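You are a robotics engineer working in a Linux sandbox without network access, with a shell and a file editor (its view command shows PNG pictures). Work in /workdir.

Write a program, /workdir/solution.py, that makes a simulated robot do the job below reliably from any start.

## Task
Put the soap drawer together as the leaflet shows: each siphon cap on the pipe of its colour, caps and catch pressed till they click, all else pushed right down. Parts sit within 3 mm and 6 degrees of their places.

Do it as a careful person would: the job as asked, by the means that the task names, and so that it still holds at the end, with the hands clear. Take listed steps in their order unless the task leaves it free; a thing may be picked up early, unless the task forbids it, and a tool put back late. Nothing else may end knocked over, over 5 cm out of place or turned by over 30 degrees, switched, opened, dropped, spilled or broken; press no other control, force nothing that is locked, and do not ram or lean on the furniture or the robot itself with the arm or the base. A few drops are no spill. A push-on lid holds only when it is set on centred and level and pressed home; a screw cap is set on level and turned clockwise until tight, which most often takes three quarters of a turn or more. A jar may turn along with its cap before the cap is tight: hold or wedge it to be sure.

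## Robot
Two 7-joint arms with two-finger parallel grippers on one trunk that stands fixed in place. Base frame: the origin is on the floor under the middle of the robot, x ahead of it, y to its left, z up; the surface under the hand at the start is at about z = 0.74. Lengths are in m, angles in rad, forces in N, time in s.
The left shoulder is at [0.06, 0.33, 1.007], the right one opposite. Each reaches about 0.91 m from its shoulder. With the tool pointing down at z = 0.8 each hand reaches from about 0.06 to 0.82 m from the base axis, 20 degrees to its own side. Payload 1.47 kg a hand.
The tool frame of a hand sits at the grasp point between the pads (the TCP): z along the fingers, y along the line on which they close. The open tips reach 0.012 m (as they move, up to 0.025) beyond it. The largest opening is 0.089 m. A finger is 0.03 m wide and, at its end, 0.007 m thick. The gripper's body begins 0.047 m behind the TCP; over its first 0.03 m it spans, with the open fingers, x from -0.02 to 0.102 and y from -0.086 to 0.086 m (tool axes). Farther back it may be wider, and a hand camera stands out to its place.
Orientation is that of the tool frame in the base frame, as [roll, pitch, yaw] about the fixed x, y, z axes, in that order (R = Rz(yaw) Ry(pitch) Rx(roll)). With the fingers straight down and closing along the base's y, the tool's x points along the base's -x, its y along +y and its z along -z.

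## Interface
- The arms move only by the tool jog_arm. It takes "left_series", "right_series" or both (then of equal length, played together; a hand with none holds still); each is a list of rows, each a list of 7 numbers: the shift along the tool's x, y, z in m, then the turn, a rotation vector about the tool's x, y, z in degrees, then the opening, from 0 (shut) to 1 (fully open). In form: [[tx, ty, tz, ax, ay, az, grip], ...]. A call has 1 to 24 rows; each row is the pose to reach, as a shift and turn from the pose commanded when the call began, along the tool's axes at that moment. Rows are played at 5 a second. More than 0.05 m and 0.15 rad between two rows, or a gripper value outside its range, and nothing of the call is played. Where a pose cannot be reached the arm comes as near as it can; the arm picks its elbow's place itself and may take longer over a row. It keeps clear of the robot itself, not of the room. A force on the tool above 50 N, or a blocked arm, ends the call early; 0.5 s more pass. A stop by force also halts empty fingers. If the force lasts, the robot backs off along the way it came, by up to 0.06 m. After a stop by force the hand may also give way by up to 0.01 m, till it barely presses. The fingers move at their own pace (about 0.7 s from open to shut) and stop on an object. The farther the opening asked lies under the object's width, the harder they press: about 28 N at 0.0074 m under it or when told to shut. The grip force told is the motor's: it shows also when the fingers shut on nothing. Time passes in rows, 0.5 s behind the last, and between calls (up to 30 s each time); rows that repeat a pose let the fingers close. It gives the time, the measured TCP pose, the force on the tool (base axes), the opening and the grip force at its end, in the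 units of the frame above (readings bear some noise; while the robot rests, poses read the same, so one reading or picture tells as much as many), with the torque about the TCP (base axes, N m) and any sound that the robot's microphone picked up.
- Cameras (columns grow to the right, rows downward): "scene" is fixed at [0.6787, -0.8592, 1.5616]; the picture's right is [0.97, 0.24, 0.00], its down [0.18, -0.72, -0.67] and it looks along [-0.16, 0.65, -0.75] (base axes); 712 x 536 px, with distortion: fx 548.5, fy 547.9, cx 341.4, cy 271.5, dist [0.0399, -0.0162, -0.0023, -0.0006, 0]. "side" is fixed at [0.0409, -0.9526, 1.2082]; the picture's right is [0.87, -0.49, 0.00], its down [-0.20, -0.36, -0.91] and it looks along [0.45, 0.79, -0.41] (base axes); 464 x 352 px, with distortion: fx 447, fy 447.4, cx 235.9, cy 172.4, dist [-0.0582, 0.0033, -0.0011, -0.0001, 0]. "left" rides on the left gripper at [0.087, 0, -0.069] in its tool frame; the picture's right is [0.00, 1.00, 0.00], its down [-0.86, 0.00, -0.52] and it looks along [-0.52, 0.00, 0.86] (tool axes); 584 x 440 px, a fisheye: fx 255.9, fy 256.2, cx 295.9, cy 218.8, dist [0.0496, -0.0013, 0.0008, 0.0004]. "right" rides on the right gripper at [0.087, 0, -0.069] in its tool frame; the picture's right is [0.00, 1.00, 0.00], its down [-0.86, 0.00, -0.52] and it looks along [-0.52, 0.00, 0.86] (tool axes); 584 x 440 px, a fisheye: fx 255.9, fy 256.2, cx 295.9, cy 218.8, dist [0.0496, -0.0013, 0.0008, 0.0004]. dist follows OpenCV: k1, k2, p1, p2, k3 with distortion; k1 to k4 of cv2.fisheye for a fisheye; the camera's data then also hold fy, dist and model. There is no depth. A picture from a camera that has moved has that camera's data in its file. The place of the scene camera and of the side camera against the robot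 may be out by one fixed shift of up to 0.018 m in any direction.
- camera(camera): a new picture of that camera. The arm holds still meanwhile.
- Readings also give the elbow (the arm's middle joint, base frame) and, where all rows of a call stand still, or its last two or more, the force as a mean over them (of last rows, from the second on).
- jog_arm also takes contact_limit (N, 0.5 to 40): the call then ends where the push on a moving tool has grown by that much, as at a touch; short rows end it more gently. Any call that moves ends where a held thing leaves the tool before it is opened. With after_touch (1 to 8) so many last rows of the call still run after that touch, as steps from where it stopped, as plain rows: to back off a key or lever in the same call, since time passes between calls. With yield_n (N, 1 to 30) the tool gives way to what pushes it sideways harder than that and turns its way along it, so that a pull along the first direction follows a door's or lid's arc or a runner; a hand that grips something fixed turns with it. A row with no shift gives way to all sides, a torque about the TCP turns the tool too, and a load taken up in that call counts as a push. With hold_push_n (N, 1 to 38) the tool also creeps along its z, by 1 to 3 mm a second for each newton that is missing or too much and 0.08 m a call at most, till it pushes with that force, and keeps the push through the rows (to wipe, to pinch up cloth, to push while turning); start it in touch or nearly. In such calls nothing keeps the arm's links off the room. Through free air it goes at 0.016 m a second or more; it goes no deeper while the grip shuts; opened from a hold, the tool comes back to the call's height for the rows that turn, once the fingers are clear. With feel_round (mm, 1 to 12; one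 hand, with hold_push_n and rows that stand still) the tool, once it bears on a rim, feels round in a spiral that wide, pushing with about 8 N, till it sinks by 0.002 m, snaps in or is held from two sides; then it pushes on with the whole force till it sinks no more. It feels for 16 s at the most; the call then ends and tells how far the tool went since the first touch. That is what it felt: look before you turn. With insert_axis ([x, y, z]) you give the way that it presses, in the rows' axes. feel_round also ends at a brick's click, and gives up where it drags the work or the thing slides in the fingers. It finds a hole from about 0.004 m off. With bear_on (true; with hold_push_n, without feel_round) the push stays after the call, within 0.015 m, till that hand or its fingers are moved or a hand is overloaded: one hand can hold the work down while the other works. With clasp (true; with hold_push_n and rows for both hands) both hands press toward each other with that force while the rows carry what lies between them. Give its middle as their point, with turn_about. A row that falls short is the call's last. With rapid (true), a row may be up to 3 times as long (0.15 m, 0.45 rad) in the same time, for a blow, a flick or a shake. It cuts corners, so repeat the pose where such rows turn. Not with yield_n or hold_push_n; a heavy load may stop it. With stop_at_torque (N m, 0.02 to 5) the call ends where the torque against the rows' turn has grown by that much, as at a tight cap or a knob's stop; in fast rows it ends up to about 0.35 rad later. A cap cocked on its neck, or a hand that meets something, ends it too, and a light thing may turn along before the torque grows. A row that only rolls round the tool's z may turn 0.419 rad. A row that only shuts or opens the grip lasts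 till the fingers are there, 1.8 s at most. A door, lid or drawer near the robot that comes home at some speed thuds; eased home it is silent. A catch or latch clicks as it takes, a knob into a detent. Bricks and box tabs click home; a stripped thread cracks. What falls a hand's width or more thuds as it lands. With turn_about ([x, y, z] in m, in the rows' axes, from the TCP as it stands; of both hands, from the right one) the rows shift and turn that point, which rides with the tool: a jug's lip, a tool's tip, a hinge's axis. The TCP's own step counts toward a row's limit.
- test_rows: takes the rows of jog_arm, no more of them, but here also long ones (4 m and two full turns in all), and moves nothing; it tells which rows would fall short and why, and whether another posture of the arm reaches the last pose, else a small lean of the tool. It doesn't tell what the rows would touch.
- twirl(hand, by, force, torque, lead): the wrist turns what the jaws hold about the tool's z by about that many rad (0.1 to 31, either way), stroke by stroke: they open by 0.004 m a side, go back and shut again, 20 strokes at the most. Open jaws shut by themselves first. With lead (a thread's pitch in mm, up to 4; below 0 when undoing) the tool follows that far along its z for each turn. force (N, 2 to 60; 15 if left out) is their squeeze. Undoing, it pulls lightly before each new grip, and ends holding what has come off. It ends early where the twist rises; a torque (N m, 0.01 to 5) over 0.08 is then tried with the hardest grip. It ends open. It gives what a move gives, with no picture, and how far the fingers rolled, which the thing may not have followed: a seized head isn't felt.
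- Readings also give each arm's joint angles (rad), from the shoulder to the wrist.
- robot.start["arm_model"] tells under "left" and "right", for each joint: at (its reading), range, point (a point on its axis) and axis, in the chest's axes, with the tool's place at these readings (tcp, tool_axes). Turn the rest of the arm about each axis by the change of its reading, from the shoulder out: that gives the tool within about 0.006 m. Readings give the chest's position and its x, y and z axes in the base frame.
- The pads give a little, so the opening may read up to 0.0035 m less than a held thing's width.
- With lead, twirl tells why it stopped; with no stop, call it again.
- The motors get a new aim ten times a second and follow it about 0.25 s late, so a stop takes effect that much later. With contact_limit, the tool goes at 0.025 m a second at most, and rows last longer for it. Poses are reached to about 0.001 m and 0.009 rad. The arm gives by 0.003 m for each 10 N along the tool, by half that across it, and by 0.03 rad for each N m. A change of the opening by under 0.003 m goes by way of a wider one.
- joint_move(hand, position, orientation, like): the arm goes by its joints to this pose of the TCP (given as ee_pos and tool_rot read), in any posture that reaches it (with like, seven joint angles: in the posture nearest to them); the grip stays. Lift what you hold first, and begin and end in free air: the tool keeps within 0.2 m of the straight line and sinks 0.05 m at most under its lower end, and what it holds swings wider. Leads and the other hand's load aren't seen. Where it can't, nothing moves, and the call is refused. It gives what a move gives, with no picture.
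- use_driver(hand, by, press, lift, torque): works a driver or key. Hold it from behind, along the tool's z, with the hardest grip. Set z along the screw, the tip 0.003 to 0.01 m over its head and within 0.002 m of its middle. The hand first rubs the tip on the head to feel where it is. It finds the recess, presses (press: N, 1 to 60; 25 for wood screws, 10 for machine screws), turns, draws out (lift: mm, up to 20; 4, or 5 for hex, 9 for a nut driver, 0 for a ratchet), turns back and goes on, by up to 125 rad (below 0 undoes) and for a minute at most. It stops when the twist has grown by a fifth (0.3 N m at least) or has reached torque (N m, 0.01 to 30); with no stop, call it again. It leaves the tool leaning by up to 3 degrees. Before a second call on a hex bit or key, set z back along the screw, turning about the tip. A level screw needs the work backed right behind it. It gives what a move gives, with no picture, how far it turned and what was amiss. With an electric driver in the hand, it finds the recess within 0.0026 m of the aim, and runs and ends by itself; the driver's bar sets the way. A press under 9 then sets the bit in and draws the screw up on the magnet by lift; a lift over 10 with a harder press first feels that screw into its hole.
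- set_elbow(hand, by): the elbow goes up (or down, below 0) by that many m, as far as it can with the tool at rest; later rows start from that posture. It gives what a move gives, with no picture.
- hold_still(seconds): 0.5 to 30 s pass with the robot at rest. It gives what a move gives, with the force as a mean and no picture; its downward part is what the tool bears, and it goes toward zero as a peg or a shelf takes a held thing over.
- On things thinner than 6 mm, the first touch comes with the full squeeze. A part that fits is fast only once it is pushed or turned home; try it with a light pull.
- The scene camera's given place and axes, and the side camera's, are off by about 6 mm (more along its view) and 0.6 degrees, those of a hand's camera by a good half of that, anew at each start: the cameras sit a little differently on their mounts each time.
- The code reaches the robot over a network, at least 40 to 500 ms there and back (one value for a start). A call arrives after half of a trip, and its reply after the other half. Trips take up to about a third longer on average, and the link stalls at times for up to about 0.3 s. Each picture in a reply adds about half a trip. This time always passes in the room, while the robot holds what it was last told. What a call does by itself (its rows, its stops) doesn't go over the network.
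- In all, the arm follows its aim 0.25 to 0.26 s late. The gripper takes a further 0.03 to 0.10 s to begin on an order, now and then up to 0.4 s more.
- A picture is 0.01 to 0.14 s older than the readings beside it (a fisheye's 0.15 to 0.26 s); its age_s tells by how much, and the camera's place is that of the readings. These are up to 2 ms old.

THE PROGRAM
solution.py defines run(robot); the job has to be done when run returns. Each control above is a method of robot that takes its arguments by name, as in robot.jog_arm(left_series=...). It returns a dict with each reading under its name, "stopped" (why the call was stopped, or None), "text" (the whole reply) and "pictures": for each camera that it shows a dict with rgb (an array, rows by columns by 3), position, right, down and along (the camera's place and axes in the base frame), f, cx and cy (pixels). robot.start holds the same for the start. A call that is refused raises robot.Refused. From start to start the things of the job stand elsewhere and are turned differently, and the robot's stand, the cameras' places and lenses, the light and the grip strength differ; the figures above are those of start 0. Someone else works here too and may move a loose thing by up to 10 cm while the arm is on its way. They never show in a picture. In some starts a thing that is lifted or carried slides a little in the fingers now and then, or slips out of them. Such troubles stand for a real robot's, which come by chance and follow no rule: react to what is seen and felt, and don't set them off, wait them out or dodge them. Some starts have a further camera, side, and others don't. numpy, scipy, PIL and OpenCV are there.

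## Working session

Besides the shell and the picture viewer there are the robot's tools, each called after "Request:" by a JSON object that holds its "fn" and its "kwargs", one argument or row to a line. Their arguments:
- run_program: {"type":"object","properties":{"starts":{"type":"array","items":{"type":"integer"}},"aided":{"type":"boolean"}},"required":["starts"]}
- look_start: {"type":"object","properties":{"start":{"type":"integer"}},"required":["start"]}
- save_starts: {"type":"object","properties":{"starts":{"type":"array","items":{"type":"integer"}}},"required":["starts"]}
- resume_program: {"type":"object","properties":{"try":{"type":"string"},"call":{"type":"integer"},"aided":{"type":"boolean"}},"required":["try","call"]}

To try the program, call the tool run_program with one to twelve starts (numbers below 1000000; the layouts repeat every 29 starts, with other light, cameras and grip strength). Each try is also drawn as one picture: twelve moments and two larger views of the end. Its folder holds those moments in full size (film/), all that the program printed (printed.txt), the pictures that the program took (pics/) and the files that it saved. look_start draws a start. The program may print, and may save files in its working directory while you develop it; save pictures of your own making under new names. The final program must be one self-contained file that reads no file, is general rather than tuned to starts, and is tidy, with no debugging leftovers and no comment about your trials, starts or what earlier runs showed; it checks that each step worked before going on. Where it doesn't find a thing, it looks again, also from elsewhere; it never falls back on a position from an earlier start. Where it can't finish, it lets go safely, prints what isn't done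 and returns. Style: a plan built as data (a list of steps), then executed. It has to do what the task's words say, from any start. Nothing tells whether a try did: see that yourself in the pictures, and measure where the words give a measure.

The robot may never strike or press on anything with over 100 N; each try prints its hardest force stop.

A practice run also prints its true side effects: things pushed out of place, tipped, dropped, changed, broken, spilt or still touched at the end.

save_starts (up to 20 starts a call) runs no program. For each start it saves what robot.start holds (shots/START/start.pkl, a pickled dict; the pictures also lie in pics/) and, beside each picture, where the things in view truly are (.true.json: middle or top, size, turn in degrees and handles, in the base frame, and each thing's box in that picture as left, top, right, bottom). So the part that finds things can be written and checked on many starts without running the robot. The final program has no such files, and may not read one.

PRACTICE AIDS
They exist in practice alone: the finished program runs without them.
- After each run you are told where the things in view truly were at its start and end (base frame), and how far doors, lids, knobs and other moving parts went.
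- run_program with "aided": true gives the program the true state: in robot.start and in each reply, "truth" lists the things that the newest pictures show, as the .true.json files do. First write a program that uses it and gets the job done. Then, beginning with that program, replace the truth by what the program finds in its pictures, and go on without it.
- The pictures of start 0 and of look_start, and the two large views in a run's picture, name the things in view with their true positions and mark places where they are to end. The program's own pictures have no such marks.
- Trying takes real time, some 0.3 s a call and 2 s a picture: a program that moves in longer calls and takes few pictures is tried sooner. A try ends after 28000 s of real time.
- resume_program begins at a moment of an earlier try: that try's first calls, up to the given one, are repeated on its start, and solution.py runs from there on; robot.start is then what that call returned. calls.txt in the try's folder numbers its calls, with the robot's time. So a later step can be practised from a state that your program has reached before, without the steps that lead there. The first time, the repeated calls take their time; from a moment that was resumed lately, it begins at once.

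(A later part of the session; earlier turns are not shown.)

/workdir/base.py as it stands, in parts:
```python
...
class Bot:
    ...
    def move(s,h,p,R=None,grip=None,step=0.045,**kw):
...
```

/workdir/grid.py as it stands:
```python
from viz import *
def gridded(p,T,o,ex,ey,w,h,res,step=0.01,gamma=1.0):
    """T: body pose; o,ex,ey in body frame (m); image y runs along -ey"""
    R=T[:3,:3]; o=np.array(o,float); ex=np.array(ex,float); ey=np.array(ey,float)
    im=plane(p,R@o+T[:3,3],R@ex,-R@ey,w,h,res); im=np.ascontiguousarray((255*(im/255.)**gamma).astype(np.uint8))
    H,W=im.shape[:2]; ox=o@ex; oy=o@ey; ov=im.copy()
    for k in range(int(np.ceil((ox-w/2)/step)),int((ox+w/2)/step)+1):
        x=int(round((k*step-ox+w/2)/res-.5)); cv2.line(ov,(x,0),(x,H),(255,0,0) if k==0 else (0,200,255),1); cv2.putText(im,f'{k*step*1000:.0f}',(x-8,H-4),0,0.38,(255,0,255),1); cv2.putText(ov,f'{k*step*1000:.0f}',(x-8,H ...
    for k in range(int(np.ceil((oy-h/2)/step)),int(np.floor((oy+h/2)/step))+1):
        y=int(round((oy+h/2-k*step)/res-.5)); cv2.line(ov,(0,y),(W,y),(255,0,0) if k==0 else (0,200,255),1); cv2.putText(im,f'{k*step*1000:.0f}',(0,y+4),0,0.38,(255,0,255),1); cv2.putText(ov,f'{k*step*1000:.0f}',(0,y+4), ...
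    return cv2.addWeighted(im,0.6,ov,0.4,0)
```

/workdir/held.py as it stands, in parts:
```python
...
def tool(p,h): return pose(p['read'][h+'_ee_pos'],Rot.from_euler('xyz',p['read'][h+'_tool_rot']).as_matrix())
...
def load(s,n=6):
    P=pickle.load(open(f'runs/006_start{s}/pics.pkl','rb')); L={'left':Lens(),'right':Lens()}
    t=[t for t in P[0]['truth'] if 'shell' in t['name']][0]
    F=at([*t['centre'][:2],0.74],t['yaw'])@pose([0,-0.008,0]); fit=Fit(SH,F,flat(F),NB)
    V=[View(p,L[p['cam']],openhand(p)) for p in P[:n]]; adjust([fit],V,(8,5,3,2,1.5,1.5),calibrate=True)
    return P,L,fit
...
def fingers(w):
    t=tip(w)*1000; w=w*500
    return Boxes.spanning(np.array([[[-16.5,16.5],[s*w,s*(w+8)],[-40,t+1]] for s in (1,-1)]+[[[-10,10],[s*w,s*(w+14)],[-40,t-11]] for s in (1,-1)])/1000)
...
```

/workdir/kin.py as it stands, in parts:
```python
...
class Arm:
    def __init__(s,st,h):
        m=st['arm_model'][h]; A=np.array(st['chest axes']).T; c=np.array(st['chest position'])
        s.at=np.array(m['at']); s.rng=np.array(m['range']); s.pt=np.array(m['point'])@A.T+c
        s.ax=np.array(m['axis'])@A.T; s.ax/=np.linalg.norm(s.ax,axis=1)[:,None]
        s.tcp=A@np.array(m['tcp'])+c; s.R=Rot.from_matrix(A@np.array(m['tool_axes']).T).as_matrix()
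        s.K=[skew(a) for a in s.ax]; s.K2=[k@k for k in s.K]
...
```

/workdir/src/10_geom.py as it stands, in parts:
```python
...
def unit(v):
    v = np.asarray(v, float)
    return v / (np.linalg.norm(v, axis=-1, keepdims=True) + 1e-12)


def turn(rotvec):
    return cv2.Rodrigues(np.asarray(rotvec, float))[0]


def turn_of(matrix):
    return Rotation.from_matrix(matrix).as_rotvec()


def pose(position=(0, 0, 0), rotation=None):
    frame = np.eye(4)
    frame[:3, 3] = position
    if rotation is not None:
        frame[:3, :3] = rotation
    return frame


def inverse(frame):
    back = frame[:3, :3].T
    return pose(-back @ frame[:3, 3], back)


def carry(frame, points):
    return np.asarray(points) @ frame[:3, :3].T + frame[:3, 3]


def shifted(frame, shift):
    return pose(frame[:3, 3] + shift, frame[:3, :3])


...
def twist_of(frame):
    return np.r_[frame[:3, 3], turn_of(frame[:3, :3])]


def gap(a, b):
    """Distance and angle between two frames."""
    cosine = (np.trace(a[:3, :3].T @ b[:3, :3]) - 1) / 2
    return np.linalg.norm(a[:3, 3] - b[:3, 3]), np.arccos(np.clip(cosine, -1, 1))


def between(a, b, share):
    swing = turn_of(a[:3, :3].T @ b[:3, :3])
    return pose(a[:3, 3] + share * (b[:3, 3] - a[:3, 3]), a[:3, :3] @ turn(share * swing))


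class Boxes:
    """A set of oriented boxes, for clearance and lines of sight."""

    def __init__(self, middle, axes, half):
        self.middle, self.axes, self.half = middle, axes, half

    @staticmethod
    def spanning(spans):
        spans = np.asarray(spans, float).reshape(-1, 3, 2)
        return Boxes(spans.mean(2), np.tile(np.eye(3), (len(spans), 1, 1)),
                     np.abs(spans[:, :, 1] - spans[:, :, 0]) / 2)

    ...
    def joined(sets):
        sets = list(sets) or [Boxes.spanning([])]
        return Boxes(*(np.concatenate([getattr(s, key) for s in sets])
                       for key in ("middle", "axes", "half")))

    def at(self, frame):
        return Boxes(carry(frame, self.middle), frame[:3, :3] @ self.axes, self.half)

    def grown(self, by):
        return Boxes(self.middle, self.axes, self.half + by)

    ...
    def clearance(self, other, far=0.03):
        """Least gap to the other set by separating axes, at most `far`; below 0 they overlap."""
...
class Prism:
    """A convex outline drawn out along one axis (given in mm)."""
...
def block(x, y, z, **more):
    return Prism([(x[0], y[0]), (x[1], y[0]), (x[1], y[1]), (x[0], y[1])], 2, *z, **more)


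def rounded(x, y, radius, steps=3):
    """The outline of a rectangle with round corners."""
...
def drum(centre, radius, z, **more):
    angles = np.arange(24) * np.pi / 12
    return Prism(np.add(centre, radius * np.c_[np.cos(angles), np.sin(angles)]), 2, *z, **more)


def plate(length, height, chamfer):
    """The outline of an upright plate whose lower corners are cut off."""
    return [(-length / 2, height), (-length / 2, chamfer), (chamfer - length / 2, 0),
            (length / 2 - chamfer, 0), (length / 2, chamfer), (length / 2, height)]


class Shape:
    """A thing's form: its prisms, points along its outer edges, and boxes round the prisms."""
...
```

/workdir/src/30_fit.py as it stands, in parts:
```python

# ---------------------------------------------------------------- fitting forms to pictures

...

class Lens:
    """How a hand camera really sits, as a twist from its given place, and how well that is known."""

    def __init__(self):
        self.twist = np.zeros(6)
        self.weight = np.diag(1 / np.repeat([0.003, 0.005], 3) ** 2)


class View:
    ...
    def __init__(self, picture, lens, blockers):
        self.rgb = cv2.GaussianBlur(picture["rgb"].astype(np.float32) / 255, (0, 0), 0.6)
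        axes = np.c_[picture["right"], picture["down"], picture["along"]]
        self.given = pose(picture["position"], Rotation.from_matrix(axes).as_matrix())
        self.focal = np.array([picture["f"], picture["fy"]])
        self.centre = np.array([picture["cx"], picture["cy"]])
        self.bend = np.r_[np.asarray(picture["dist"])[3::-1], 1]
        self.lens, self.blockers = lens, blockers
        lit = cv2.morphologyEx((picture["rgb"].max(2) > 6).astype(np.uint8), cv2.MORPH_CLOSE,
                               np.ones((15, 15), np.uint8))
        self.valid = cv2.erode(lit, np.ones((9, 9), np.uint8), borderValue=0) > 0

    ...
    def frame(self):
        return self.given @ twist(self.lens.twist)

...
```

View /workdir/v/a.png

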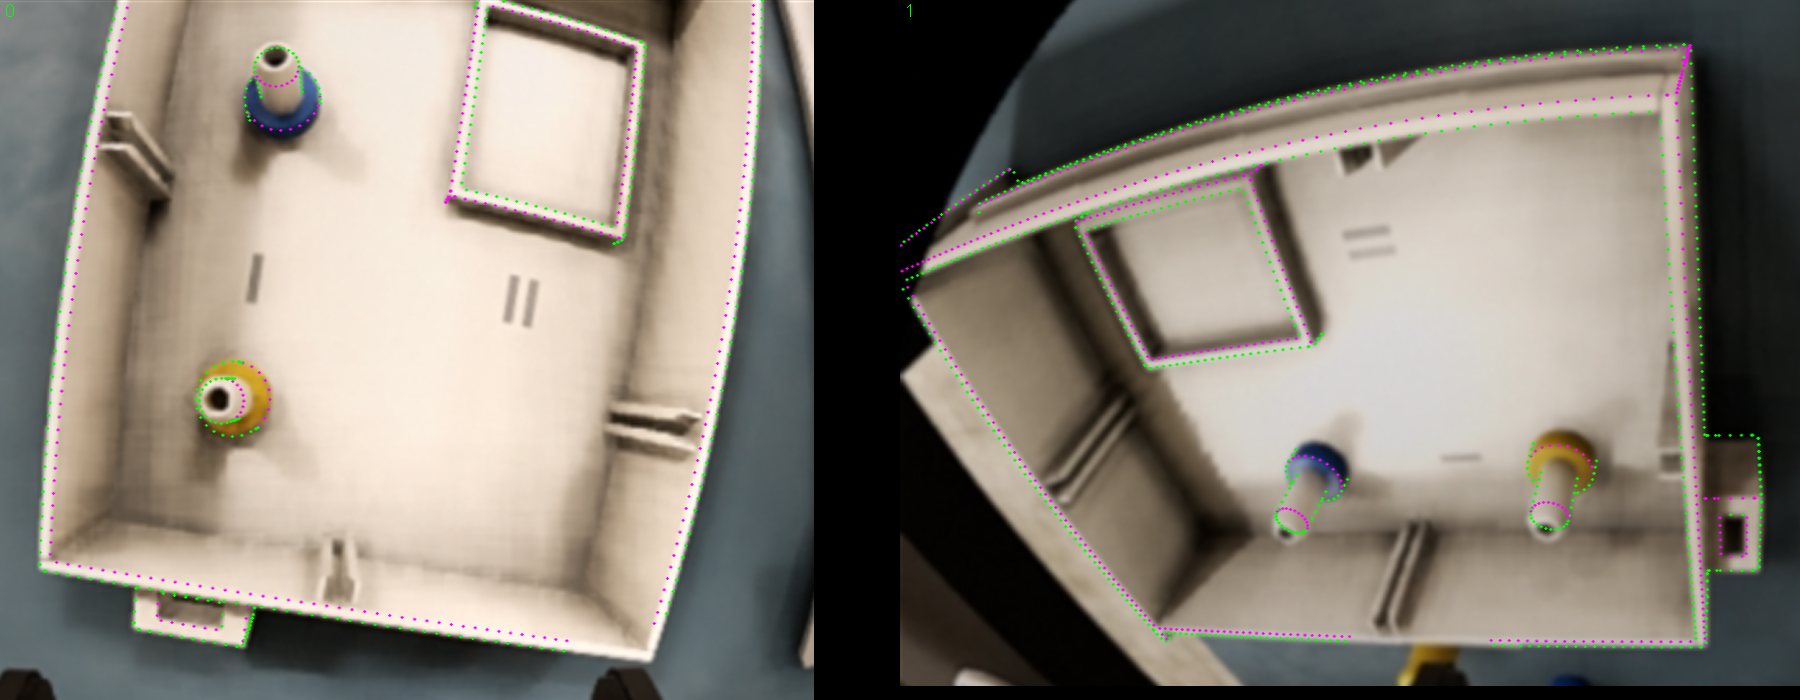

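```bash
cd /workdir; cat > src/00_head.py <<'E'
"""Puts the soap drawer together as its leaflet shows, with two arms and their hand cameras.

Every thing on the table is known by its form. Its place is found by fitting that form to the
hand cameras' pictures; grasps, viewpoints and paths are then chosen by reach and clearance.
"""

import functools
import itertools
from dataclasses import dataclass

import cv2
import numpy as np
from scipy.spatial.transform import Rotation
E
cat > src/20_forms.py <<'E'

# ---------------------------------------------------------------- the things (sizes in mm)

TABLE = 0.74
HUES = {"red": (357, 12, 0.6), "orange": (22, 11, 0.58), "yellow": (50, 13, 0.58), "green": (122, 25, 0.4),
        "teal": (170, 14, 0.5), "blue": (214, 16, 0.62), "purple": (285, 28, 0.42)}


def span(half, middle=0.0):
    return middle - half, middle + half


def collar(x, y, z, wall):
    """Four walls round the opening x by y."""
    wide, long = (x[0] - wall[0], x[1] + wall[0]), (y[0] - wall[1], y[1] + wall[1])
    return [block((wide[0], x[0]), long, z), block((x[1], wide[1]), long, z),
            block(wide, (long[0], y[0]), z), block(wide, (y[1], long[1]), z)]


@dataclass(frozen=True)
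class Pinch:
    """Two faces that the pads can take: their axis and distance, points midway between them,
    and how far past such a point the finger tips may go."""
    axis: int
    width: float
    points: tuple
    depths: tuple = (8,)


@dataclass(eq=False)
class Kind:
    """A thing's form, its pinches, how many turns about its upright look alike, and whether it stands."""
    name: str
    shape: Shape
    pinches: tuple = ()
    fold: int = 1
    stands: bool = True

    @property
    def turns(self):
        return [pose(rotation=turn(Z * 2 * np.pi * k / self.fold)) for k in range(self.fold)]


def cap(colour):
    return Kind(f"{colour} cap", Shape(colour, [drum((0, 0), 10, (0, 27.7)), drum((0, 0), 12, (27.7, 31.6))], 2),
                (Pinch(0, 24, ((0, 0, 27),), (9, 6)), Pinch(0, 20, ((0, 0, 8),), (6,))), fold=12)


def short_plate(name, colour, length, height):
    top, aside = height - 9, length / 2 - 10
    return Kind(name, Shape(colour, [Prism(plate(length, height, 4), 0, -1.5, 1.5)], 2),
                (Pinch(0, 3, ((0, 0, top), (0, 10, top), (0, aside, top), (0, aside, 9))),
                 Pinch(2, height, ((0, 0, height / 2), (0, aside - 4, height / 2)), (6, 1)),
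                 Pinch(1, length, ((0, 0, 12),), (6, 1))), fold=2, stands=False)


SHELL = Kind("shell", Shape("white", [
    *collar(span(75.1), span(102.1), (0, 52), (2.8, 2.8)), block(span(83.8), (-104.9, -102.1), (0, 52)),
    *collar(span(8.5, 41), (110, 117.3), (14, 40), (6.3, 3.7)), block(span(14.8, 41), (105, 107), (14, 40)),
    *collar(span(23.5, -36), span(30.5, -40), (3, 11), (3, 3)),
    block((78, 82.1), (-85, 105), (27, 31)), block((-82.1, -78), (-85, 105), (27, 31)),
    drum((41, -28), 10.5, (3, 12), colour="blue"), drum((41, -28), 5.7, (3, 31.4)),
    drum((41, 60), 10.5, (3, 12), colour="yellow"), drum((41, 60), 5.7, (3, 31.4)),
    block(span(77.5), span(104.5), (0, 3), drawn=False),
    block(span(6, 5), (96, 102), (3, 51), drawn=False), block(span(6, 5), (-102, -96), (3, 51), drawn=False),
    block((69, 75), span(6), (3, 51), drawn=False), block((-75, -69), span(6, 45.3), (3, 51), drawn=False)]),
    (Pinch(0, 3, tuple((x, y, 45) for x in (-76.5, 76.5) for y in (-60, -25, 20, 75))),
     Pinch(1, 3, tuple((x, y, 45) for x in (-35, -20, 35) for y in (-103.5, 103.5)))))
RACK = Kind("rack", Shape("white", [
    block(span(85), span(125), (0, 8)), block(span(14, -34), span(9.5, 80), (8, 24)),
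    *(block(span(7.5, 55.5), span(12, y), (8, 24)) for y in (-72, 72)),
    *(block(span(20, -34), span(7.5, y), (8, 24)) for y in (-85, -5))]))
LEAFLET = Kind("leaflet", Shape("white", [Prism([(-96, 0), (96, 0), (96, 265)], 0, -210, 210)], 6))
BLUE_CAP, YELLOW_CAP = cap("blue"), cap("yellow")
DIVIDER = Kind("long grey divider", Shape("white", [
    Prism(plate(202, 48, 4), 0, -1.5, 1.5),
    *(block((1.5, 7.5), span(1.5, y), (0, 47)) for y in (-3.5, 3.5)),
    *(block((-7.5, -1.5), span(1.5, y), (0, 47)) for y in (41.8, 48.8))], 2),
    (Pinch(0, 3, tuple((0, y, 39) for y in (-24, 22.6, -45, 70))),
     Pinch(2, 48, tuple((0, y, 24) for y in range(-80, 81, 16)), (8, 4, 1.5))), stands=False)
ORANGE = short_plate("orange divider", "orange", 67.7, 47.8)
GREEN = short_plate("green gate", "green", 77.7, 43.8)
SIEVE = Kind("black sieve", Shape("black", [
    block(span(38), span(21.5), (7.8, 11)), block(span(15.2), span(2.3), (11, 40)),
    block((34.5, 38), span(21.5), (0, 8)), block((-38, -34.5), span(21.5), (0, 8))], 2),
    (Pinch(1, 4.6, ((0, 0, 32),), (8, 5)), Pinch(1, 43, ((0, 0, 9.5), (24, 0, 9.5)), (5,)),
     Pinch(0, 76, ((0, 0, 6),), (4,))), fold=2)
CUP = Kind("purple cup", Shape("purple", [Prism(rounded(span(22.7), span(29.6), 3.6), 2, 0.5, 35.7)], 2),
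           (Pinch(1, 60, ((0, 0, 29), (0, 0, 18), (0, 0, 7))), Pinch(0, 46, ((0, 0, 29), (0, 0, 18), (0, 0, 7)))),
           fold=2)
COVER = Kind("teal cover", Shape("teal", [
    Prism(rounded(span(37.1), span(51.1), 3.4), 2, 12, 14.9), drum((0, -18), 18, (14.9, 29)),
    block((30, 32.7), span(45.2), (0, 12)), block((-32.7, -30), span(45.2), (0, 12))], 2),
    (Pinch(0, 36, ((0, -18, 24),), (6, 3)), Pinch(1, 36, ((0, -18, 24),), (6, 3)),
     Pinch(0, 74, ((0, 0, 13.5), (0, 30, 13.5)), (7,))))
CATCH = Kind("red catch", Shape("red", [
    block(span(14), span(7), (16, 27.6)), block(span(8.1), span(2.7), (0, 16))], 1.5),
    (Pinch(0, 28, ((0, 0, 23),), (6, 3)), Pinch(1, 14.5, ((0, 0, 23), (8, 0, 23)), (6, 3)),
     Pinch(1, 5.5, ((0, 0, 5),), (5,))), fold=2)
PANEL = Kind("white front panel", Shape("white", [
    Prism(rounded(span(6), (0, 68), 2.5), 0, -90.6, 90.6), block(span(47), (-10.5, -6), (30, 34), drawn=False),
    block((79.3, 90.5), (6, 13.5), (0, 56.5)), block((-90.5, -79.3), (6, 13.5), (0, 56.5))]),
    (Pinch(1, 12, tuple((x, 0, 61) for x in (0, -25, 25)), (7, 5)),
     Pinch(2, 68, tuple((x, 0, 34) for x in (0, -30, 30, -60, 60)), (6, 3))))
E
cat > src/50_arm.py <<'E'

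# ---------------------------------------------------------------- the arms

FULL_OPENING = 0.089
IDLE_OPENING = 0.012
DOWN = np.diag([-1.0, 1.0, -1.0])


def tip_reach(opening):
    """How far the finger tips stand beyond the TCP; they swing forward as they shut."""
    return np.sqrt(0.055 ** 2 - (opening / 2 - 0.009) ** 2) - 0.03


@functools.lru_cache(None)
def hand_boxes(opening):
    """The gripper, its camera and the wrist in the tool's frame."""
    tip, side = tip_reach(opening) * 1000, opening * 500
    spans = [[span(18), span(40), (-47, tip - 42)], [(-26, 36), span(53), (-150, -45)],
             [(-62, -26), span(35), (-118, -72)], [(36, 116), span(24), (-102, -54)],
             [span(44), span(44), (-290, -150)]]
    for s in (-1, 1):
        spans += [[span(15), (s * side, s * (side + 7)), (tip - 42, tip)],
                  [span(10), (s * side, s * (side + 13.5)), (tip - 45, tip - 11)],
                  [span(17), (s * (side + 2), s * (side + 26)), (tip - 55, tip - 36)],
                  [span(17), (s * (side + 2), s * (side + 50)), (-85, tip - 55)]]
    return Boxes.spanning(np.array(spans) / 1000)


class Chain:
    """An arm's kinematics, for many postures at once."""

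    def __init__(self, start, side):
        model = start["arm_model"][side]
        chest = pose(start["chest position"], np.transpose(start["chest axes"]))
        self.zero, self.range = np.array(model["at"]), np.array(model["range"])
        self.points, self.axes = carry(chest, model["point"]), unit(np.array(model["axis"]) @ chest[:3, :3].T)
        self.tool = chest @ pose(model["tcp"], Rotation.from_matrix(np.transpose(model["tool_axes"])).as_matrix())
        self.shoulder = self.points[0]
        self.limits = self.range + [0.15, -0.15]
        self.limits[3, 1] = 2.33

    def forward(self, joints):
        """The tool frames, and each joint's point and axis."""
        frames, points, axes = np.tile(np.eye(4), (len(joints), 1, 1)), [], []
        for point, axis, angle in zip(self.points, self.axes, (joints - self.zero).T):
            points.append(frames[:, :3, :3] @ point + frames[:, :3, 3])
            axes.append(frames[:, :3, :3] @ axis)
            step = np.tile(np.eye(4), (len(joints), 1, 1))
            step[:, :3, :3] = Rotation.from_rotvec(angle[:, None] * axis).as_matrix()
            step[:, :3, 3] = point - step[:, :3, :3] @ point
            frames = frames @ step
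        return frames @ self.tool, np.stack(points, 1), np.stack(axes, 1)

    def solve(self, frames):
        """Elbow-up postures for the tool frames, and which of them are well within the joints' ranges."""
        frames = np.asarray(frames).reshape(-1, 4, 4)
        if not len(frames):
            return np.zeros((0, 7)), np.zeros(0, bool)
        wrist = frames[:, :3, 3] - 0.247 * frames[:, :3, 2] - self.shoulder
        rest = np.tile([0.0, 0.2, 0.0, 1.4, 0.0, 1.2, 0.0], (len(frames), 1))
        ahead = self.forward(rest[:1])[1][0, 5] - self.shoulder
        bearing = np.arctan2(wrist[:, 1], wrist[:, 0]) - np.arctan2(ahead[1], ahead[0])
        rest[:, 0] = np.sign(self.axes[0, 2]) * wrapped(bearing)
        joints = rest.copy()
        for k in range(22):
            reached, points, axes = self.forward(joints)
            swing = turn_of(frames[:, :3, :3] @ reached[:, :3, :3].transpose(0, 2, 1))
            if k == 0:
                joints[:, 6] = (swing * axes[:, 6]).sum(1)
                continue
            error = np.c_[frames[:, :3, 3] - reached[:, :3, 3], 0.3 * swing]
            slopes = np.concatenate([np.cross(axes, reached[:, None, :3, 3] - points), 0.3 * axes], 2)
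            normal = slopes.transpose(0, 2, 1) @ slopes + 1e-4 * np.eye(6)
            step = (slopes @ np.linalg.solve(normal, error[..., None]))[..., 0]
            joints += step * np.minimum(1, 0.4 / (np.abs(step).max(1, keepdims=True) + 1e-9))
            joints[:, :6] = joints[:, :6].clip(*self.limits[:6].T)
        joints[:, 6] = wrapped(joints[:, 6])
        return joints, (np.linalg.norm(error, axis=1) < 0.002) & (np.abs(joints[:, 6]) < 2.85)

    def links(self, joints):
        """Boxes round the upper arm, the forearm and the wrist."""
        frames, points, _ = self.forward(np.array([joints], float))
        line = [*points[0, [1, 3, 5]], carry(frames[0], -0.2 * Z)]
        middles, axes, halves = [], [], []
        for start, end in zip(line, line[1:]):
            along = unit(end - start)
            aside = unit(np.cross(along, Z + 0.01 * X))
            middles.append((start + end) / 2)
            axes.append(np.c_[along, aside, np.cross(along, aside)])
            halves.append([np.linalg.norm(end - start) / 2 + 0.04, 0.05, 0.05])
        return Boxes(np.array(middles), np.array(axes), np.array(halves))


def glide(start, end, stride=0.045, spin=None):
    """Frames a row apart on a straight line; the tool's z swings the short way while it rolls by `spin`."""
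    swing = swing_between(start[:3, 2], end[:3, 2])
    if spin is None:
        spin = roll_between(start, end)
    way = end[:3, 3] - start[:3, 3]
    count = int(np.ceil(max(np.linalg.norm(way) / stride, np.hypot(np.linalg.norm(swing), spin) / 0.14, 1e-6)))
    return [pose(start[:3, 3] + share * way, turn(share * swing) @ start[:3, :3] @ turn(share * spin * Z))
            for share in np.arange(1, count + 1) / count]


class Hand:
    """One arm with its gripper and camera: its newest readings and its plain moves."""

    def __init__(self, robot, side):
        self.robot, self.side = robot, side
        self.chain, self.lens = Chain(robot.start, side), Lens()
        self.outward = Y if side == "left" else -Y
        self.read(robot.start)
        self.asked = self.opening
        self.camera = inverse(self.frame) @ camera_frame(robot.start["pictures"][side])
        self.load = None

    def read(self, reply):
        side = self.side
        self.frame = pose(reply[f"{side}_ee_pos"], Rotation.from_euler("xyz", reply[f"{side}_tool_rot"]).as_matrix())
        self.force, self.joints = np.array(reply[f"{side}_force"]), np.array(reply[f"{side}_joint angles"])
        self.opening = float(np.clip(reply[f"{side}_opening"], 0, FULL_OPENING))
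        self.reply = reply

    def boxes(self):
        return hand_boxes(round(self.opening, 3)).at(self.frame)

    def body(self):
        return Boxes.joined([self.boxes(), self.chain.links(self.joints)])

    def rows(self, base, frames):
        moves = [twist_of(inverse(base) @ frame) for frame in frames]
        return {f"{self.side}_series": [[*move[:3].tolist(), *np.degrees(move[3:]).tolist(),
                                         min(1.0, self.asked / FULL_OPENING)] for move in moves]}

    def play(self, frames, **options):
        """Leads the tool through the frames; false where the robot stopped it early."""
        base, calls = self.frame, -(-len(frames) // 24)
        for chunk in np.array_split(np.array(frames), calls):
            self.read(self.robot.jog_arm(**self.rows(base, chunk), **options))
            if self.reply["stopped"]:
                return False
            base = chunk[-1]
        return True

    def rest(self, rows=1):
        return self.play([self.frame] * rows)

    def follow(self, frames):
        """Plays a path and waits for the arm; true if it has come to the path's end."""
        if not self.play(frames + frames[-1:]):
            return False
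        for _ in range(4):
            before = self.frame
            if gap(before, frames[-1])[0] < 0.005 or not self.rest() or gap(before, self.frame)[0] < 0.0005:
                break
        distance, angle = gap(self.frame, frames[-1])
        return distance < 0.012 and angle < 0.06

    def trim(self, target, within=0.0004, lever=0.05):
        """Works off what the arm's play leaves between the tool and a frame close by."""
        for attempt in range(6):
            distance, angle = gap(self.frame, target)
            if max(distance, angle * lever) < within * (1 + 0.25 * attempt):
                break
            self.play(glide(self.frame, between(self.frame, target, 1.0 if distance > 0.0015 else 0.7)))

    def feel(self, target, limit, stride=0.004):
        """Goes straight and slowly to the target; false if it met a push of `limit` on the way."""
        return self.play(glide(self.frame, target, stride), contact_limit=limit)

    def set_opening(self, opening):
        self.asked = float(np.clip(opening, 0, FULL_OPENING))
        self.rest(2)

    def reaches_along(self, frames):
        """Whether the robot itself expects to follow these frames from its present posture."""
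        picks = np.unique(np.linspace(0, len(frames) - 1, min(len(frames), 24)).round().astype(int))
        reply = self.robot.test_rows(**self.rows(self.frame, [frames[k] for k in picks]))
        return not reply.get(f"{self.side} hand would fall short")
E
python - <<'E'
s=open('/workdir/src/10_geom.py').read()
s=s.replace('''class Boxes:''','''def wrapped(angle):
    return (angle + np.pi) % (2 * np.pi) - np.pi


def swing_between(one, other):
    """The shortest turn that takes one direction to another."""
    axis = np.cross(one, other)
    return unit(axis + 1e-9 * np.cross(one, X + 0.1 * Y)) * np.arctan2(np.linalg.norm(axis), one @ other)


def roll_between(a, b):
    """The turn about z that is left once a's z has swung onto b's."""
    left = (turn(swing_between(a[:3, 2], b[:3, 2])) @ a[:3, :3]).T @ b[:3, :3]
    return np.arctan2(left[1, 0], left[0, 0])


def standing(x, y, z, heading):
    return pose((x, y, z), turn(heading * Z))


class Boxes:''',1)
open('/workdir/src/10_geom.py','w').write(s)
s=open('/workdir/src/30_fit.py').read()
s=s.replace('''        axes = np.c_[picture["right"], picture["down"], picture["along"]]
        self.given = pose(picture["position"], Rotation.from_matrix(axes).as_matrix())
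''','''        self.given = camera_frame(picture)
''').replace('''class Lens:''','''def camera_frame(picture):
    axes = np.c_[picture["right"], picture["down"], picture["along"]]
    return pose(picture["position"], Rotation.from_matrix(axes).as_matrix())


class Lens:''').replace("np.repeat([0.003, 0.005], 3)","np.array([0.0025, 0.0025, 0.005, 0.005, 0.005, 0.005])")
open('/workdir/src/30_fit.py','w').write(s)
E
grep -n "test_rows" -r runs/*/calls.txt | head -3; grep -rn "fall short" runs/*/*.txt | head -3 | cut -c1-900
```

```text
runs/005_start1/calls.txt:26:26 35.0 s test_rows
runs/005_start3/calls.txt:26:26 32.2 s test_rows
runs/005_start4/calls.txt:26:26 40.0 s test_rows
runs/005_start1/printed.txt:45:{'stopped': None, 'text': 'right hand would fall short: row 1 (row 1: the arm is stretched; short by 0.235 m and 0.0 rad; no clear posture reaches the last pose from here)', 'right hand would fall short': 'row 1 (row 1: the arm is stretched; short by 0.235 m and 0.0 rad; no clear posture reaches the last pose from here)', 'pictures': {}}
runs/005_start3/printed.txt:45:{'stopped': None, 'text': 'right hand would fall short: row 1 (row 1: the arm is stretched; short by 0.237 m and 0.0 rad; no clear posture reaches the last pose from here)', 'right hand would fall short': 'row 1 (row 1: the arm is stretched; short by 0.237 m and 0.0 rad; no clear posture reaches the last pose from here)', 'pictures': {}}
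runs/005_start4/printed.txt:45:{'stopped': None, 'text': 'right hand would fall short: row 1 (row 1: the arm is stretched; short by 0.235 m and 0.0 rad; no clear posture reaches the last pose from here)', 'right hand would fall short': 'row 1 (row 1: the arm is stretched; short by 0.235 m and 0.0 rad; no clear posture reaches the last pose from here)', 'pictures': {}}
```

```bash
cd /workdir; python - <<'E'
s=open('/workdir/src/50_arm.py').read()
s=s.replace('''    def solve(self, frames):''','''    def slack(self, frames):
        """How much farther than these tool frames the arm could comfortably stretch."""
        wrist = frames[..., :3, 3] - 0.247 * frames[..., :3, 2] - self.shoulder
        along = (wrist * frames[..., :3, 2]).sum(-1)
        aside = np.sqrt(np.maximum((wrist ** 2).sum(-1) - along ** 2, 0))
        return 0.632 - np.hypot(along, aside - 0.076)

    def solve(self, frames):''')
open('/workdir/src/50_arm.py','w').write(s)
E
cat > src/60_cell.py <<'E'

# ---------------------------------------------------------------- the cell: what is where, and how to get about

class Trouble(Exception):
    """Something did not go as meant; the step is tried afresh from what is then seen."""


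class Cell:
    """The two hands and all that is known of the table."""

    def __init__(self, robot):
        self.robot = robot
        self.hands = [Hand(robot, "left"), Hand(robot, "right")]
        self.at = {}
        self.done = {}
        self.clutter = Boxes.joined([])
        self.ground = None

    def other(self, hand):
        return self.hands[hand is self.hands[0]]

    def things(self, *without):
        """Boxes round all that is not in a hand."""
        held = [hand.load.kind for hand in self.hands if hand.load]
        return Boxes.joined([self.clutter] + [kind.shape.boxes.at(frame) for kind, frame in self.at.items()
                                              if kind not in without and kind not in held])


@dataclass
class Load:
    """A held thing, the tool's frame in that thing's own, and the width between the pads."""
    kind: Kind
    grasp: np.ndarray
    width: float

    @property
    def boxes(self):
        return self.kind.shape.boxes.at(inverse(self.grasp))


def room(boxes, obstacles, far=0.03):
    """The least gap between the boxes and the table or the obstacles."""
    above = boxes.lowest() - TABLE
    return above if above < 0 else min(above, boxes.clearance(obstacles, far))


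def outfit(hand, opening=None):
    """The hand and what it holds, in the tool's frame."""
    boxes = hand_boxes(round(hand.opening if opening is None else opening, 3))
    return Boxes.joined([boxes, hand.load.boxes]) if hand.load else boxes


def whole_arm(hand):
    return Boxes.joined([outfit(hand).at(hand.frame), hand.chain.links(hand.joints)])


def effort(hand, frame, joints):
    """Roughly the seconds it takes to get to a frame."""
    swing = np.linalg.norm(swing_between(hand.frame[:3, 2], frame[:3, 2]))
    return max(gap(hand.frame, frame)[0] / 0.2, np.hypot(swing, joints[6] - hand.joints[6]) / 0.7)


def raised(hand, frame, height):
    """The frame lifted to at least that height, and drawn in where the arm would not reach it."""
    lifted = shifted(frame, Z * max(0.0, height - frame[2, 3]))
    short = min(0.0, hand.chain.slack(frame)) - hand.chain.slack(lifted)
    return shifted(lifted, unit((hand.chain.shoulder - frame[:3, 3]) * [1, 1, 0]) * 1.2 * max(0.0, short))


def clear_paths(hand, target, obstacles):
    """Paths to the target that keep clear of the obstacles, the lowest first."""
    start, moving = hand.frame, outfit(hand)
    ends = [(frame[:3, 3], 0.8 * room(moving.at(frame), obstacles) - 0.002) for frame in (start, target)]
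    chain, roll = hand.chain, roll_between(start, target)
    joints = chain.solve(target)[0][0]
    sense = np.sign(chain.axes[6] @ chain.tool[:3, 2])
    wanted = sense * (joints[6] - hand.joints[6]) + (joints[0] - hand.joints[0]) * chain.axes[0] @ target[:3, 2]
    lowest = min(start[2, 3], target[2, 3])
    for spin in sorted((roll, roll - np.copysign(2 * np.pi, roll)), key=lambda s: abs(s - wanted)):
        for height in [0.0] + [h for h in TABLE + np.arange(0.1, 0.45, 0.04) if h > lowest + 0.01]:
            up, over = raised(hand, start, height), raised(hand, target, height)
            legs = [glide(start, up), glide(up, over, spin=spin), glide(over, target)]
            path = [frame for leg in legs if len(leg) > 1 or gap(leg[0], start)[0] > 1e-6 and gap(leg[0], over)[0] > 1e-6
                    or leg is legs[1] for frame in leg + leg[-1:]][:-1]
            if all(room(moving.at(frame), obstacles) >= min(
                    0.022, *(gap_there + 0.15 * np.linalg.norm(frame[:3, 3] - end) for end, gap_there in ends))
                   for frame in path):
                yield path
                if height > TABLE + 0.2:
                    break


def travel(cell, hand, target, aside=True):
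    """Takes a hand to a frame through free air; with `aside` the other hand makes way if need be."""
    other = cell.other(hand)
    there = Boxes.joined([outfit(hand).at(target), hand.chain.links(hand.chain.solve(target)[0][0])])
    if aside and there.clearance(whole_arm(other), 0.05) < 0.04:
        park(cell, other)
    for attempt in range(3):
        obstacles = Boxes.joined([cell.things(), whole_arm(other).grown(0.005)])
        path = next(filter(hand.reaches_along, itertools.islice(clear_paths(hand, target, obstacles), 8)), None)
        if path and hand.follow(path):
            return
        if hand.load and hand.opening < hand.load.width - 0.002:
            raise Trouble(f"the {hand.load.kind.name} slipped out")
        if aside and attempt == 0:
            park(cell, other)
        else:
            unwind(cell, hand, target)
    raise Trouble(f"the {hand.side} hand found no way")


def unwind(cell, hand, target):
    """Brings an arm into a fresh posture, high above its own side of the table."""
    hand.follow(glide(hand.frame, raised(hand, hand.frame, TABLE + 0.33)))
    frame = pose(hand.chain.shoulder * [0, 1, 0] + [0.42, 0, TABLE + 0.33], target[:3, :3])
    try:
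        hand.read(cell.robot.joint_move(
            hand=hand.side, position=frame[:3, 3].tolist(), like=hand.chain.solve(frame)[0][0].tolist(),
            orientation=Rotation.from_matrix(frame[:3, :3]).as_euler("xyz").tolist()))
    except cell.robot.Refused:
        pass


def park(cell, hand):
    """Takes a hand out to its own side, clear of the work."""
    spot = hand.outward * 0.52 + [0.36, 0, TABLE + 0.3]
    if np.linalg.norm(hand.frame[:3, 3] - spot) > 0.03:
        frames = [pose(spot, turn(heading * Z) @ DOWN) for heading in np.arange(12) * np.pi / 6]
        choices = [(effort(hand, frame, joints), k) for k, (frame, joints, fine)
                   in enumerate(zip(frames, *hand.chain.solve(frames))) if fine]
        travel(cell, hand, frames[min(choices)[1]], aside=False)


def looking(hand, point, distance, heading, lean):
    """The tool frame from which the camera sees the point, a little above the fingers."""
    rotation = turn(heading * Z) @ turn(lean * Y) @ DOWN
    return pose(point - rotation @ carry(hand.camera, [0, -0.1 * distance, distance]), rotation)


def viewpoints(cell, hand, point, distance, liking):
    """Free frames to look at the point from, the best liked first."""
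    frames = [looking(hand, point, distance, heading, lean) for heading in np.arange(20) * np.pi / 10
              for lean in (0.5, 0.25, 0.0, -0.25, -0.5)]
    choices = [(0.06 * effort(hand, frame, joints) - liking(frame), k, joints) for k, (frame, joints, fine)
               in enumerate(zip(frames, *hand.chain.solve(frames))) if fine]
    other = cell.other(hand)
    things, busy = cell.things(), whole_arm(other) if other.load else Boxes.joined([])
    for _, k, joints in sorted(choices):
        boxes = outfit(hand).at(frames[k])
        if room(boxes, things) > 0.02 and Boxes.joined([boxes, hand.chain.links(joints)]).clearance(busy, 0.05) > 0.04:
            yield frames[k]
E
cat > collect.py <<'E'

import pickle, time
LOG=open('log.txt','w')
def log(*a): print(*a,file=LOG,flush=True)
def run(robot):
    cell=Cell(robot); pics=[]; T={}
    np.set_printoptions(precision=3,suppress=True,linewidth=170)
    play=Hand.play
    def logged(h,frames,**o):
        ok=play(h,frames,**o); log('play',h.side,len(frames),h.reply['time'],np.round(gap(h.frame,frames[-1]),4),h.frame[:3,3],h.joints,h.chain.solve(h.frame)[0][0],h.reply['stopped']); return ok
    Hand.play=logged
    tr=Hand.reaches_along
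    def ra(h,frames):
        picks = np.unique(np.linspace(0, len(frames) - 1, min(len(frames), 24)).round().astype(int))
        r=robot.test_rows(**h.rows(h.frame,[frames[k] for k in picks])); log('test',{k:v for k,v in r.items() if k!='text'}); return not str(r.get(f'{h.side} hand would fall short')).startswith('row')
    Hand.reaches_along=ra
    def snap(h,tag):
        r=robot.camera(camera=h.side); p=r['pictures'][h.side]
        for t in r['truth']: T[t['name']]=t
        p.update(cam=h.side,tag=tag,truth=r['truth'],hands={g.side:(g.frame,g.opening,g.joints) for g in cell.hands}); pics.append(p)
        pickle.dump((pics,{k:v for k,v in robot.start.items()}),open('pics.pkl','wb'))
    for h in cell.hands: h.asked=IDLE_OPENING
    park(cell,cell.hands[1])
    for h in cell.hands:
        for x,y in ((0.58,0.03),(0.72,0.3),(0.46,0.33)):
            R=turn(np.pi*Z)@turn(0.54*Y)@DOWN
            travel(cell,h,pose(h.outward*y+[x,0,TABLE+0.41]-R@h.camera[:3,3],R)); snap(h,'survey')
        if h.side=='left': park(cell,h)
    c=np.array(T['soap drawer shell']['centre']); t=T['soap drawer leaflet']
    cell.at[LEAFLET]=standing(*t['centre'][:2],TABLE,np.radians(t['yaw']))
    cell.clutter=Boxes.spanning([[(0.2,1.0),(-0.7,0.7),(0.7,0.81)],[(0.94,1.1),(0.25,0.6),(0.7,0.99)]])
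    for h in cell.hands[::-1]:
        seen=[]
        for k in range(4):
            like=lambda f: min([np.linalg.norm(f[:3,0]-g[:3,0])+np.linalg.norm(f[:3,2]-g[:3,2])*1.5 for g in seen]+[2.0])
            f=next(viewpoints(cell,h,c,0.22,like)); travel(cell,h,f); snap(h,'cal'); seen.append(f)
    h=cell.hands[0]; c=np.array(T['long grey divider']['centre']); seen=[]
    for k in range(2):
        like=lambda f: min([np.linalg.norm((f@h.camera)[:3,2]-(g@h.camera)[:3,2]) for g in seen]+[0.8])-(f@h.camera)[2,2]
        f=next(viewpoints(cell,h,c,0.2,like)); travel(cell,h,f); snap(h,'long'); seen.append(f)
    park(cell,h)
    h.play(glide(h.frame,shifted(h.frame,[0.55,0,0.05]))); log(h.reply['text'][:300]); h.rest(); h.play(glide(h.frame,shifted(h.frame,[-0.05,0,0])))
E
cat src/[0-9]*.py collect.py > solution.py; python - <<'E'
import sys; sys.path.insert(0,'/workdir')
from dev import *
st=pickle.load(open('/workdir/shots/3/start.pkl','rb'))
class R: start=st
c=Cell(R); h=c.hands[0]
print(h.camera)
R_=turn(np.pi*Z)@turn(0.54*Y)@DOWN; print((pose(rotation=R_)@h.camera)[:3,:3],R_)
for h in c.hands:
    t=time.time(); print(h.chain.solve(h.frame),h.joints,time.time()-t)
    fs=[looking(h,np.array([.6,0,.77]),.22,a,l) for a in np.arange(20)*np.pi/10 for l in (0.5,.25,0,-.25,-.5)]
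    t=time.time(); q,ok=h.chain.solve(fs); print(time.time()-t,ok.sum(),(h.chain.slack(np.array(fs))>0).sum())
    t=time.time(); p=next(clear_paths(h,fs[7],c.things())); print(len(p),time.time()-t)
E
```

```text
[[ 0.    -0.856 -0.517  0.087]
 [ 1.    -0.     0.001 -0.   ]
 [-0.001 -0.517  0.856 -0.07 ]
 [ 0.     0.     0.     1.   ]]
[[-0.    -1.    -0.003]
 [-1.     0.    -0.001]
 [ 0.001  0.003 -1.   ]] [[ 0.858 -0.     0.514]
 [-0.    -1.    -0.   ]
 [ 0.514  0.    -0.858]]
(array([[ 0.479, -0.154,  0.002,  1.999,  0.001,  1.296, -2.662]]), array([ True])) [ 0.986 -0.173 -0.464  1.998 -0.08   1.3   -2.594] 0.0076067447662353516
0.03346586227416992 72 71
6 0.012169837951660156
(array([[ 0.379, -0.294,  0.002,  2.097, -0.   ,  1.336, -2.76 ]]), array([ True])) [ 1.445 -0.496 -0.852  2.08  -0.372  1.414 -2.423] 0.00896906852722168
0.028444528579711914 72 71
7 0.010229110717773438
```

Request:
{"fn": "run_program", "kwargs": {
  "starts": [29,31,32,47],
  "aided": true
}}

```text
start 29: the program crashed; ended at 70 s after 58 calls; force stops 0; side effects: none; picture: runs/007_start29/film.png
truly, at the start (base frame, m): soap drawer shell middle [0.521, -0.061, 0.766], turned -93.0 degrees; long grey divider middle [0.733, -0.011, 0.748], turned 106.0 degrees; short orange divider middle [0.49, 0.17, 0.772], turned -90.0 degrees; green liquid gate middle [0.57, 0.17, 0.77], turned -90.0 degrees; purple gel cup middle [0.628, -0.33, 0.758], turned -33.0 degrees; black powder sieve middle [0.753, -0.379, 0.76], turned 128.0 degrees; teal softener cover middle [0.491, -0.367, 0.754], turned -104.0 degrees; white front panel middle [0.456, -0.552, 0.774], turned 74.0 degrees; blue siphon cap middle [0.448, -0.196, 0.756], turned 66.0 degrees; yellow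 siphon cap middle [0.556, -0.209, 0.756], turned 147.0 degrees; red release catch middle [0.738, 0.138, 0.754], turned 62.0 degrees
truly, at the end (base frame, m): soap drawer shell middle [0.521, -0.061, 0.766], turned -93.0 degrees; long grey divider middle [0.733, -0.011, 0.748], turned 106.0 degrees; short orange divider middle [0.49, 0.17, 0.772], turned -90.0 degrees; green liquid gate middle [0.57, 0.17, 0.77], turned -90.0 degrees; purple gel cup middle [0.628, -0.33, 0.758], turned -33.0 degrees; black powder sieve middle [0.753, -0.379, 0.76], turned 128.0 degrees; teal softener cover middle [0.491, -0.367, 0.754], turned -104.0 degrees; white front panel middle [0.456, -0.552, 0.774], turned 74.0 degrees; blue siphon cap middle [0.448, -0.196, 0.756], turned 66.0 degrees; yellow siphon cap middle [0.556, -0.209, 0.756], turned 147.0 degrees; red release catch middle [0.738, 0.138, 0.754], turned 62.0 degrees; grey draining rack middle [0.575, 0.135, 0.752], turned -90.0 degrees; soap drawer leaflet middle [0.919, -0.079, 0.873], turned -94.0 degrees
Traceback (most recent call last):
  File "solution.py", line 928, in run
    f=next(viewpoints(cell,h,c,0.2,like)); travel(cell,h,f); snap(h,'long'); seen.append(f)
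StopIteration

start 31: the program crashed; ended at 36 s after 32 calls; force stops 0; side effects: none; picture: runs/007_start31/film.png
truly, at the start (base frame, m): soap drawer shell middle [0.659, 0.026, 0.766], turned 98.0 degrees; long grey divider middle [0.871, 0.325, 0.747], turned 91.0 degrees; short orange divider middle [0.565, 0.292, 0.772], turned -94.0 degrees; green liquid gate middle [0.645, 0.287, 0.77], turned -94.0 degrees; purple gel cup middle [0.515, -0.132, 0.758], turned 129.0 degrees; black powder sieve middle [0.764, -0.139, 0.76], turned -137.0 degrees; teal softener cover middle [0.658, -0.361, 0.754], turned -100.0 degrees; white front panel middle [0.576, -0.227, 0.774], turned 178.0 degrees; blue siphon cap middle [0.59, -0.137, 0.756], turned -2.0 degrees; yellow siphon cap middle [0.681, -0.154, 0.756], turned 0.0 degrees; red release catch middle [0.719, 0.245, 0.762], turned 54.0 degrees
truly, at the end (base frame, m): soap drawer shell middle [0.659, 0.026, 0.766], turned 98.0 degrees; long grey divider middle [0.871, 0.325, 0.747], turned 91.0 degrees; short orange divider middle [0.565, 0.292, 0.772], turned -94.0 degrees; green liquid gate middle [0.645, 0.287, 0.77], turned -94.0 degrees; purple gel cup middle [0.515, -0.132, 0.758], turned 129.0 degrees; black powder sieve middle [0.764, -0.139, 0.76], turned -137.0 degrees; teal softener cover middle [0.658, -0.361, 0.754], turned -100.0 degrees; white front panel middle [0.576, -0.227, 0.774], turned 178.0 degrees; blue siphon cap middle [0.59, -0.137, 0.756], turned -2.0 degrees; yellow siphon cap middle [0.681, -0.154, 0.756], turned 0.0 degrees; red release catch middle [0.719, 0.245, 0.762], turned 54.0 degrees
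Traceback (most recent call last):
  File "solution.py", line 917, in run
    c=np.array(T['soap drawer shell']['centre']); t=T['soap drawer leaflet']
                                                    ~^^^^^^^^^^^^^^^^^^^^^^^
KeyError: 'soap drawer leaflet'

start 32: the program crashed; ended at 27 s after 32 calls; force stops 0; side effects: none; picture: runs/007_start32/film.png
truly, at the start (base frame, m): soap drawer shell middle [0.683, -0.05, 0.766], turned -90.0 degrees; long grey divider middle [0.6, 0.131, 0.758], turned 12.0 degrees; short orange divider middle [0.603, 0.224, 0.772], turned -77.0 degrees; green liquid gate middle [0.681, 0.242, 0.77], turned -77.0 degrees; purple gel cup middle [0.513, -0.022, 0.758], turned 79.0 degrees; black powder sieve middle [0.841, -0.12, 0.76], turned -76.0 degrees; teal softener cover middle [0.664, -0.399, 0.754], turned 73.0 degrees; white front panel middle [0.576, -0.274, 0.774], turned -6.0 degrees; blue siphon cap middle [0.52, -0.181, 0.756], turned -60.0 degrees; yellow siphon cap middle [0.738, -0.245, 0.756], turned -44.0 degrees; red release catch middle [0.83, 0.01, 0.754], turned -26.0 degrees; grey draining rack middle [0.694, 0.209, 0.752], turned -77.0 degrees
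truly, at the end (base frame, m): soap drawer shell middle [0.683, -0.05, 0.766], turned -90.0 degrees; long grey divider middle [0.6, 0.131, 0.758], turned 12.0 degrees; short orange divider middle [0.603, 0.224, 0.772], turned -77.0 degrees; green liquid gate middle [0.681, 0.242, 0.77], turned -77.0 degrees; purple gel cup middle [0.513, -0.022, 0.758], turned 79.0 degrees; black powder sieve middle [0.841, -0.12, 0.76], turned -76.0 degrees; teal softener cover middle [0.664, -0.399, 0.754], turned 73.0 degrees; white front panel middle [0.576, -0.274, 0.774], turned -6.0 degrees; blue siphon cap middle [0.52, -0.181, 0.756], turned -60.0 degrees; yellow siphon cap middle [0.738, -0.245, 0.756], turned -44.0 degrees; red release catch middle [0.83, 0.01, 0.754], turned -26.0 degrees
Traceback (most recent call last):
  File "solution.py", line 917, in run
    c=np.array(T['soap drawer shell']['centre']); t=T['soap drawer leaflet']
                                                    ~^^^^^^^^^^^^^^^^^^^^^^^
KeyError: 'soap drawer leaflet'

start 47: the program ran to its end; ended at 90 s after 59 calls; force stops 0; side effects: none; picture: runs/007_start47/film.png
truly, at the start (base frame, m): soap drawer shell middle [0.585, -0.018, 0.766], turned -104.0 degrees; long grey divider middle [0.547, 0.157, 0.771], turned -110.0 degrees; short orange divider middle [0.543, 0.256, 0.772], turned -92.0 degrees; green liquid gate middle [0.623, 0.252, 0.77], turned -92.0 degrees; purple gel cup middle [0.779, -0.168, 0.758], turned -2.0 degrees; black powder sieve middle [0.775, -0.338, 0.76], turned -92.0 degrees; teal softener cover middle [0.611, -0.371, 0.754], turned 119.0 degrees; white front panel middle [0.464, -0.39, 0.774], turned 81.0 degrees; blue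 siphon cap middle [0.538, -0.173, 0.756], turned 61.0 degrees; yellow siphon cap middle [0.701, -0.161, 0.756], turned 21.0 degrees; red release catch middle [0.679, 0.243, 0.762], turned 35.0 degrees; grey draining rack middle [0.626, 0.217, 0.752], turned -92.0 degrees
truly, at the end (base frame, m): soap drawer shell middle [0.585, -0.018, 0.766], turned -104.0 degrees; long grey divider middle [0.547, 0.157, 0.771], turned -110.0 degrees; short orange divider middle [0.543, 0.256, 0.772], turned -92.0 degrees; green liquid gate middle [0.623, 0.252, 0.77], turned -92.0 degrees; purple gel cup middle [0.779, -0.168, 0.758], turned -2.0 degrees; black powder sieve middle [0.775, -0.338, 0.76], turned -92.0 degrees; teal softener cover middle [0.611, -0.371, 0.754], turned 119.0 degrees; white front panel middle [0.464, -0.39, 0.774], turned 81.0 degrees; blue siphon cap middle [0.538, -0.173, 0.756], turned 61.0 degrees; yellow siphon cap middle [0.701, -0.161, 0.756], turned 21.0 degrees; red release catch middle [0.679, 0.243, 0.762], turned 35.0 degrees; grey draining rack middle [0.626, 0.217, 0.752], turned -92.0 degrees
```

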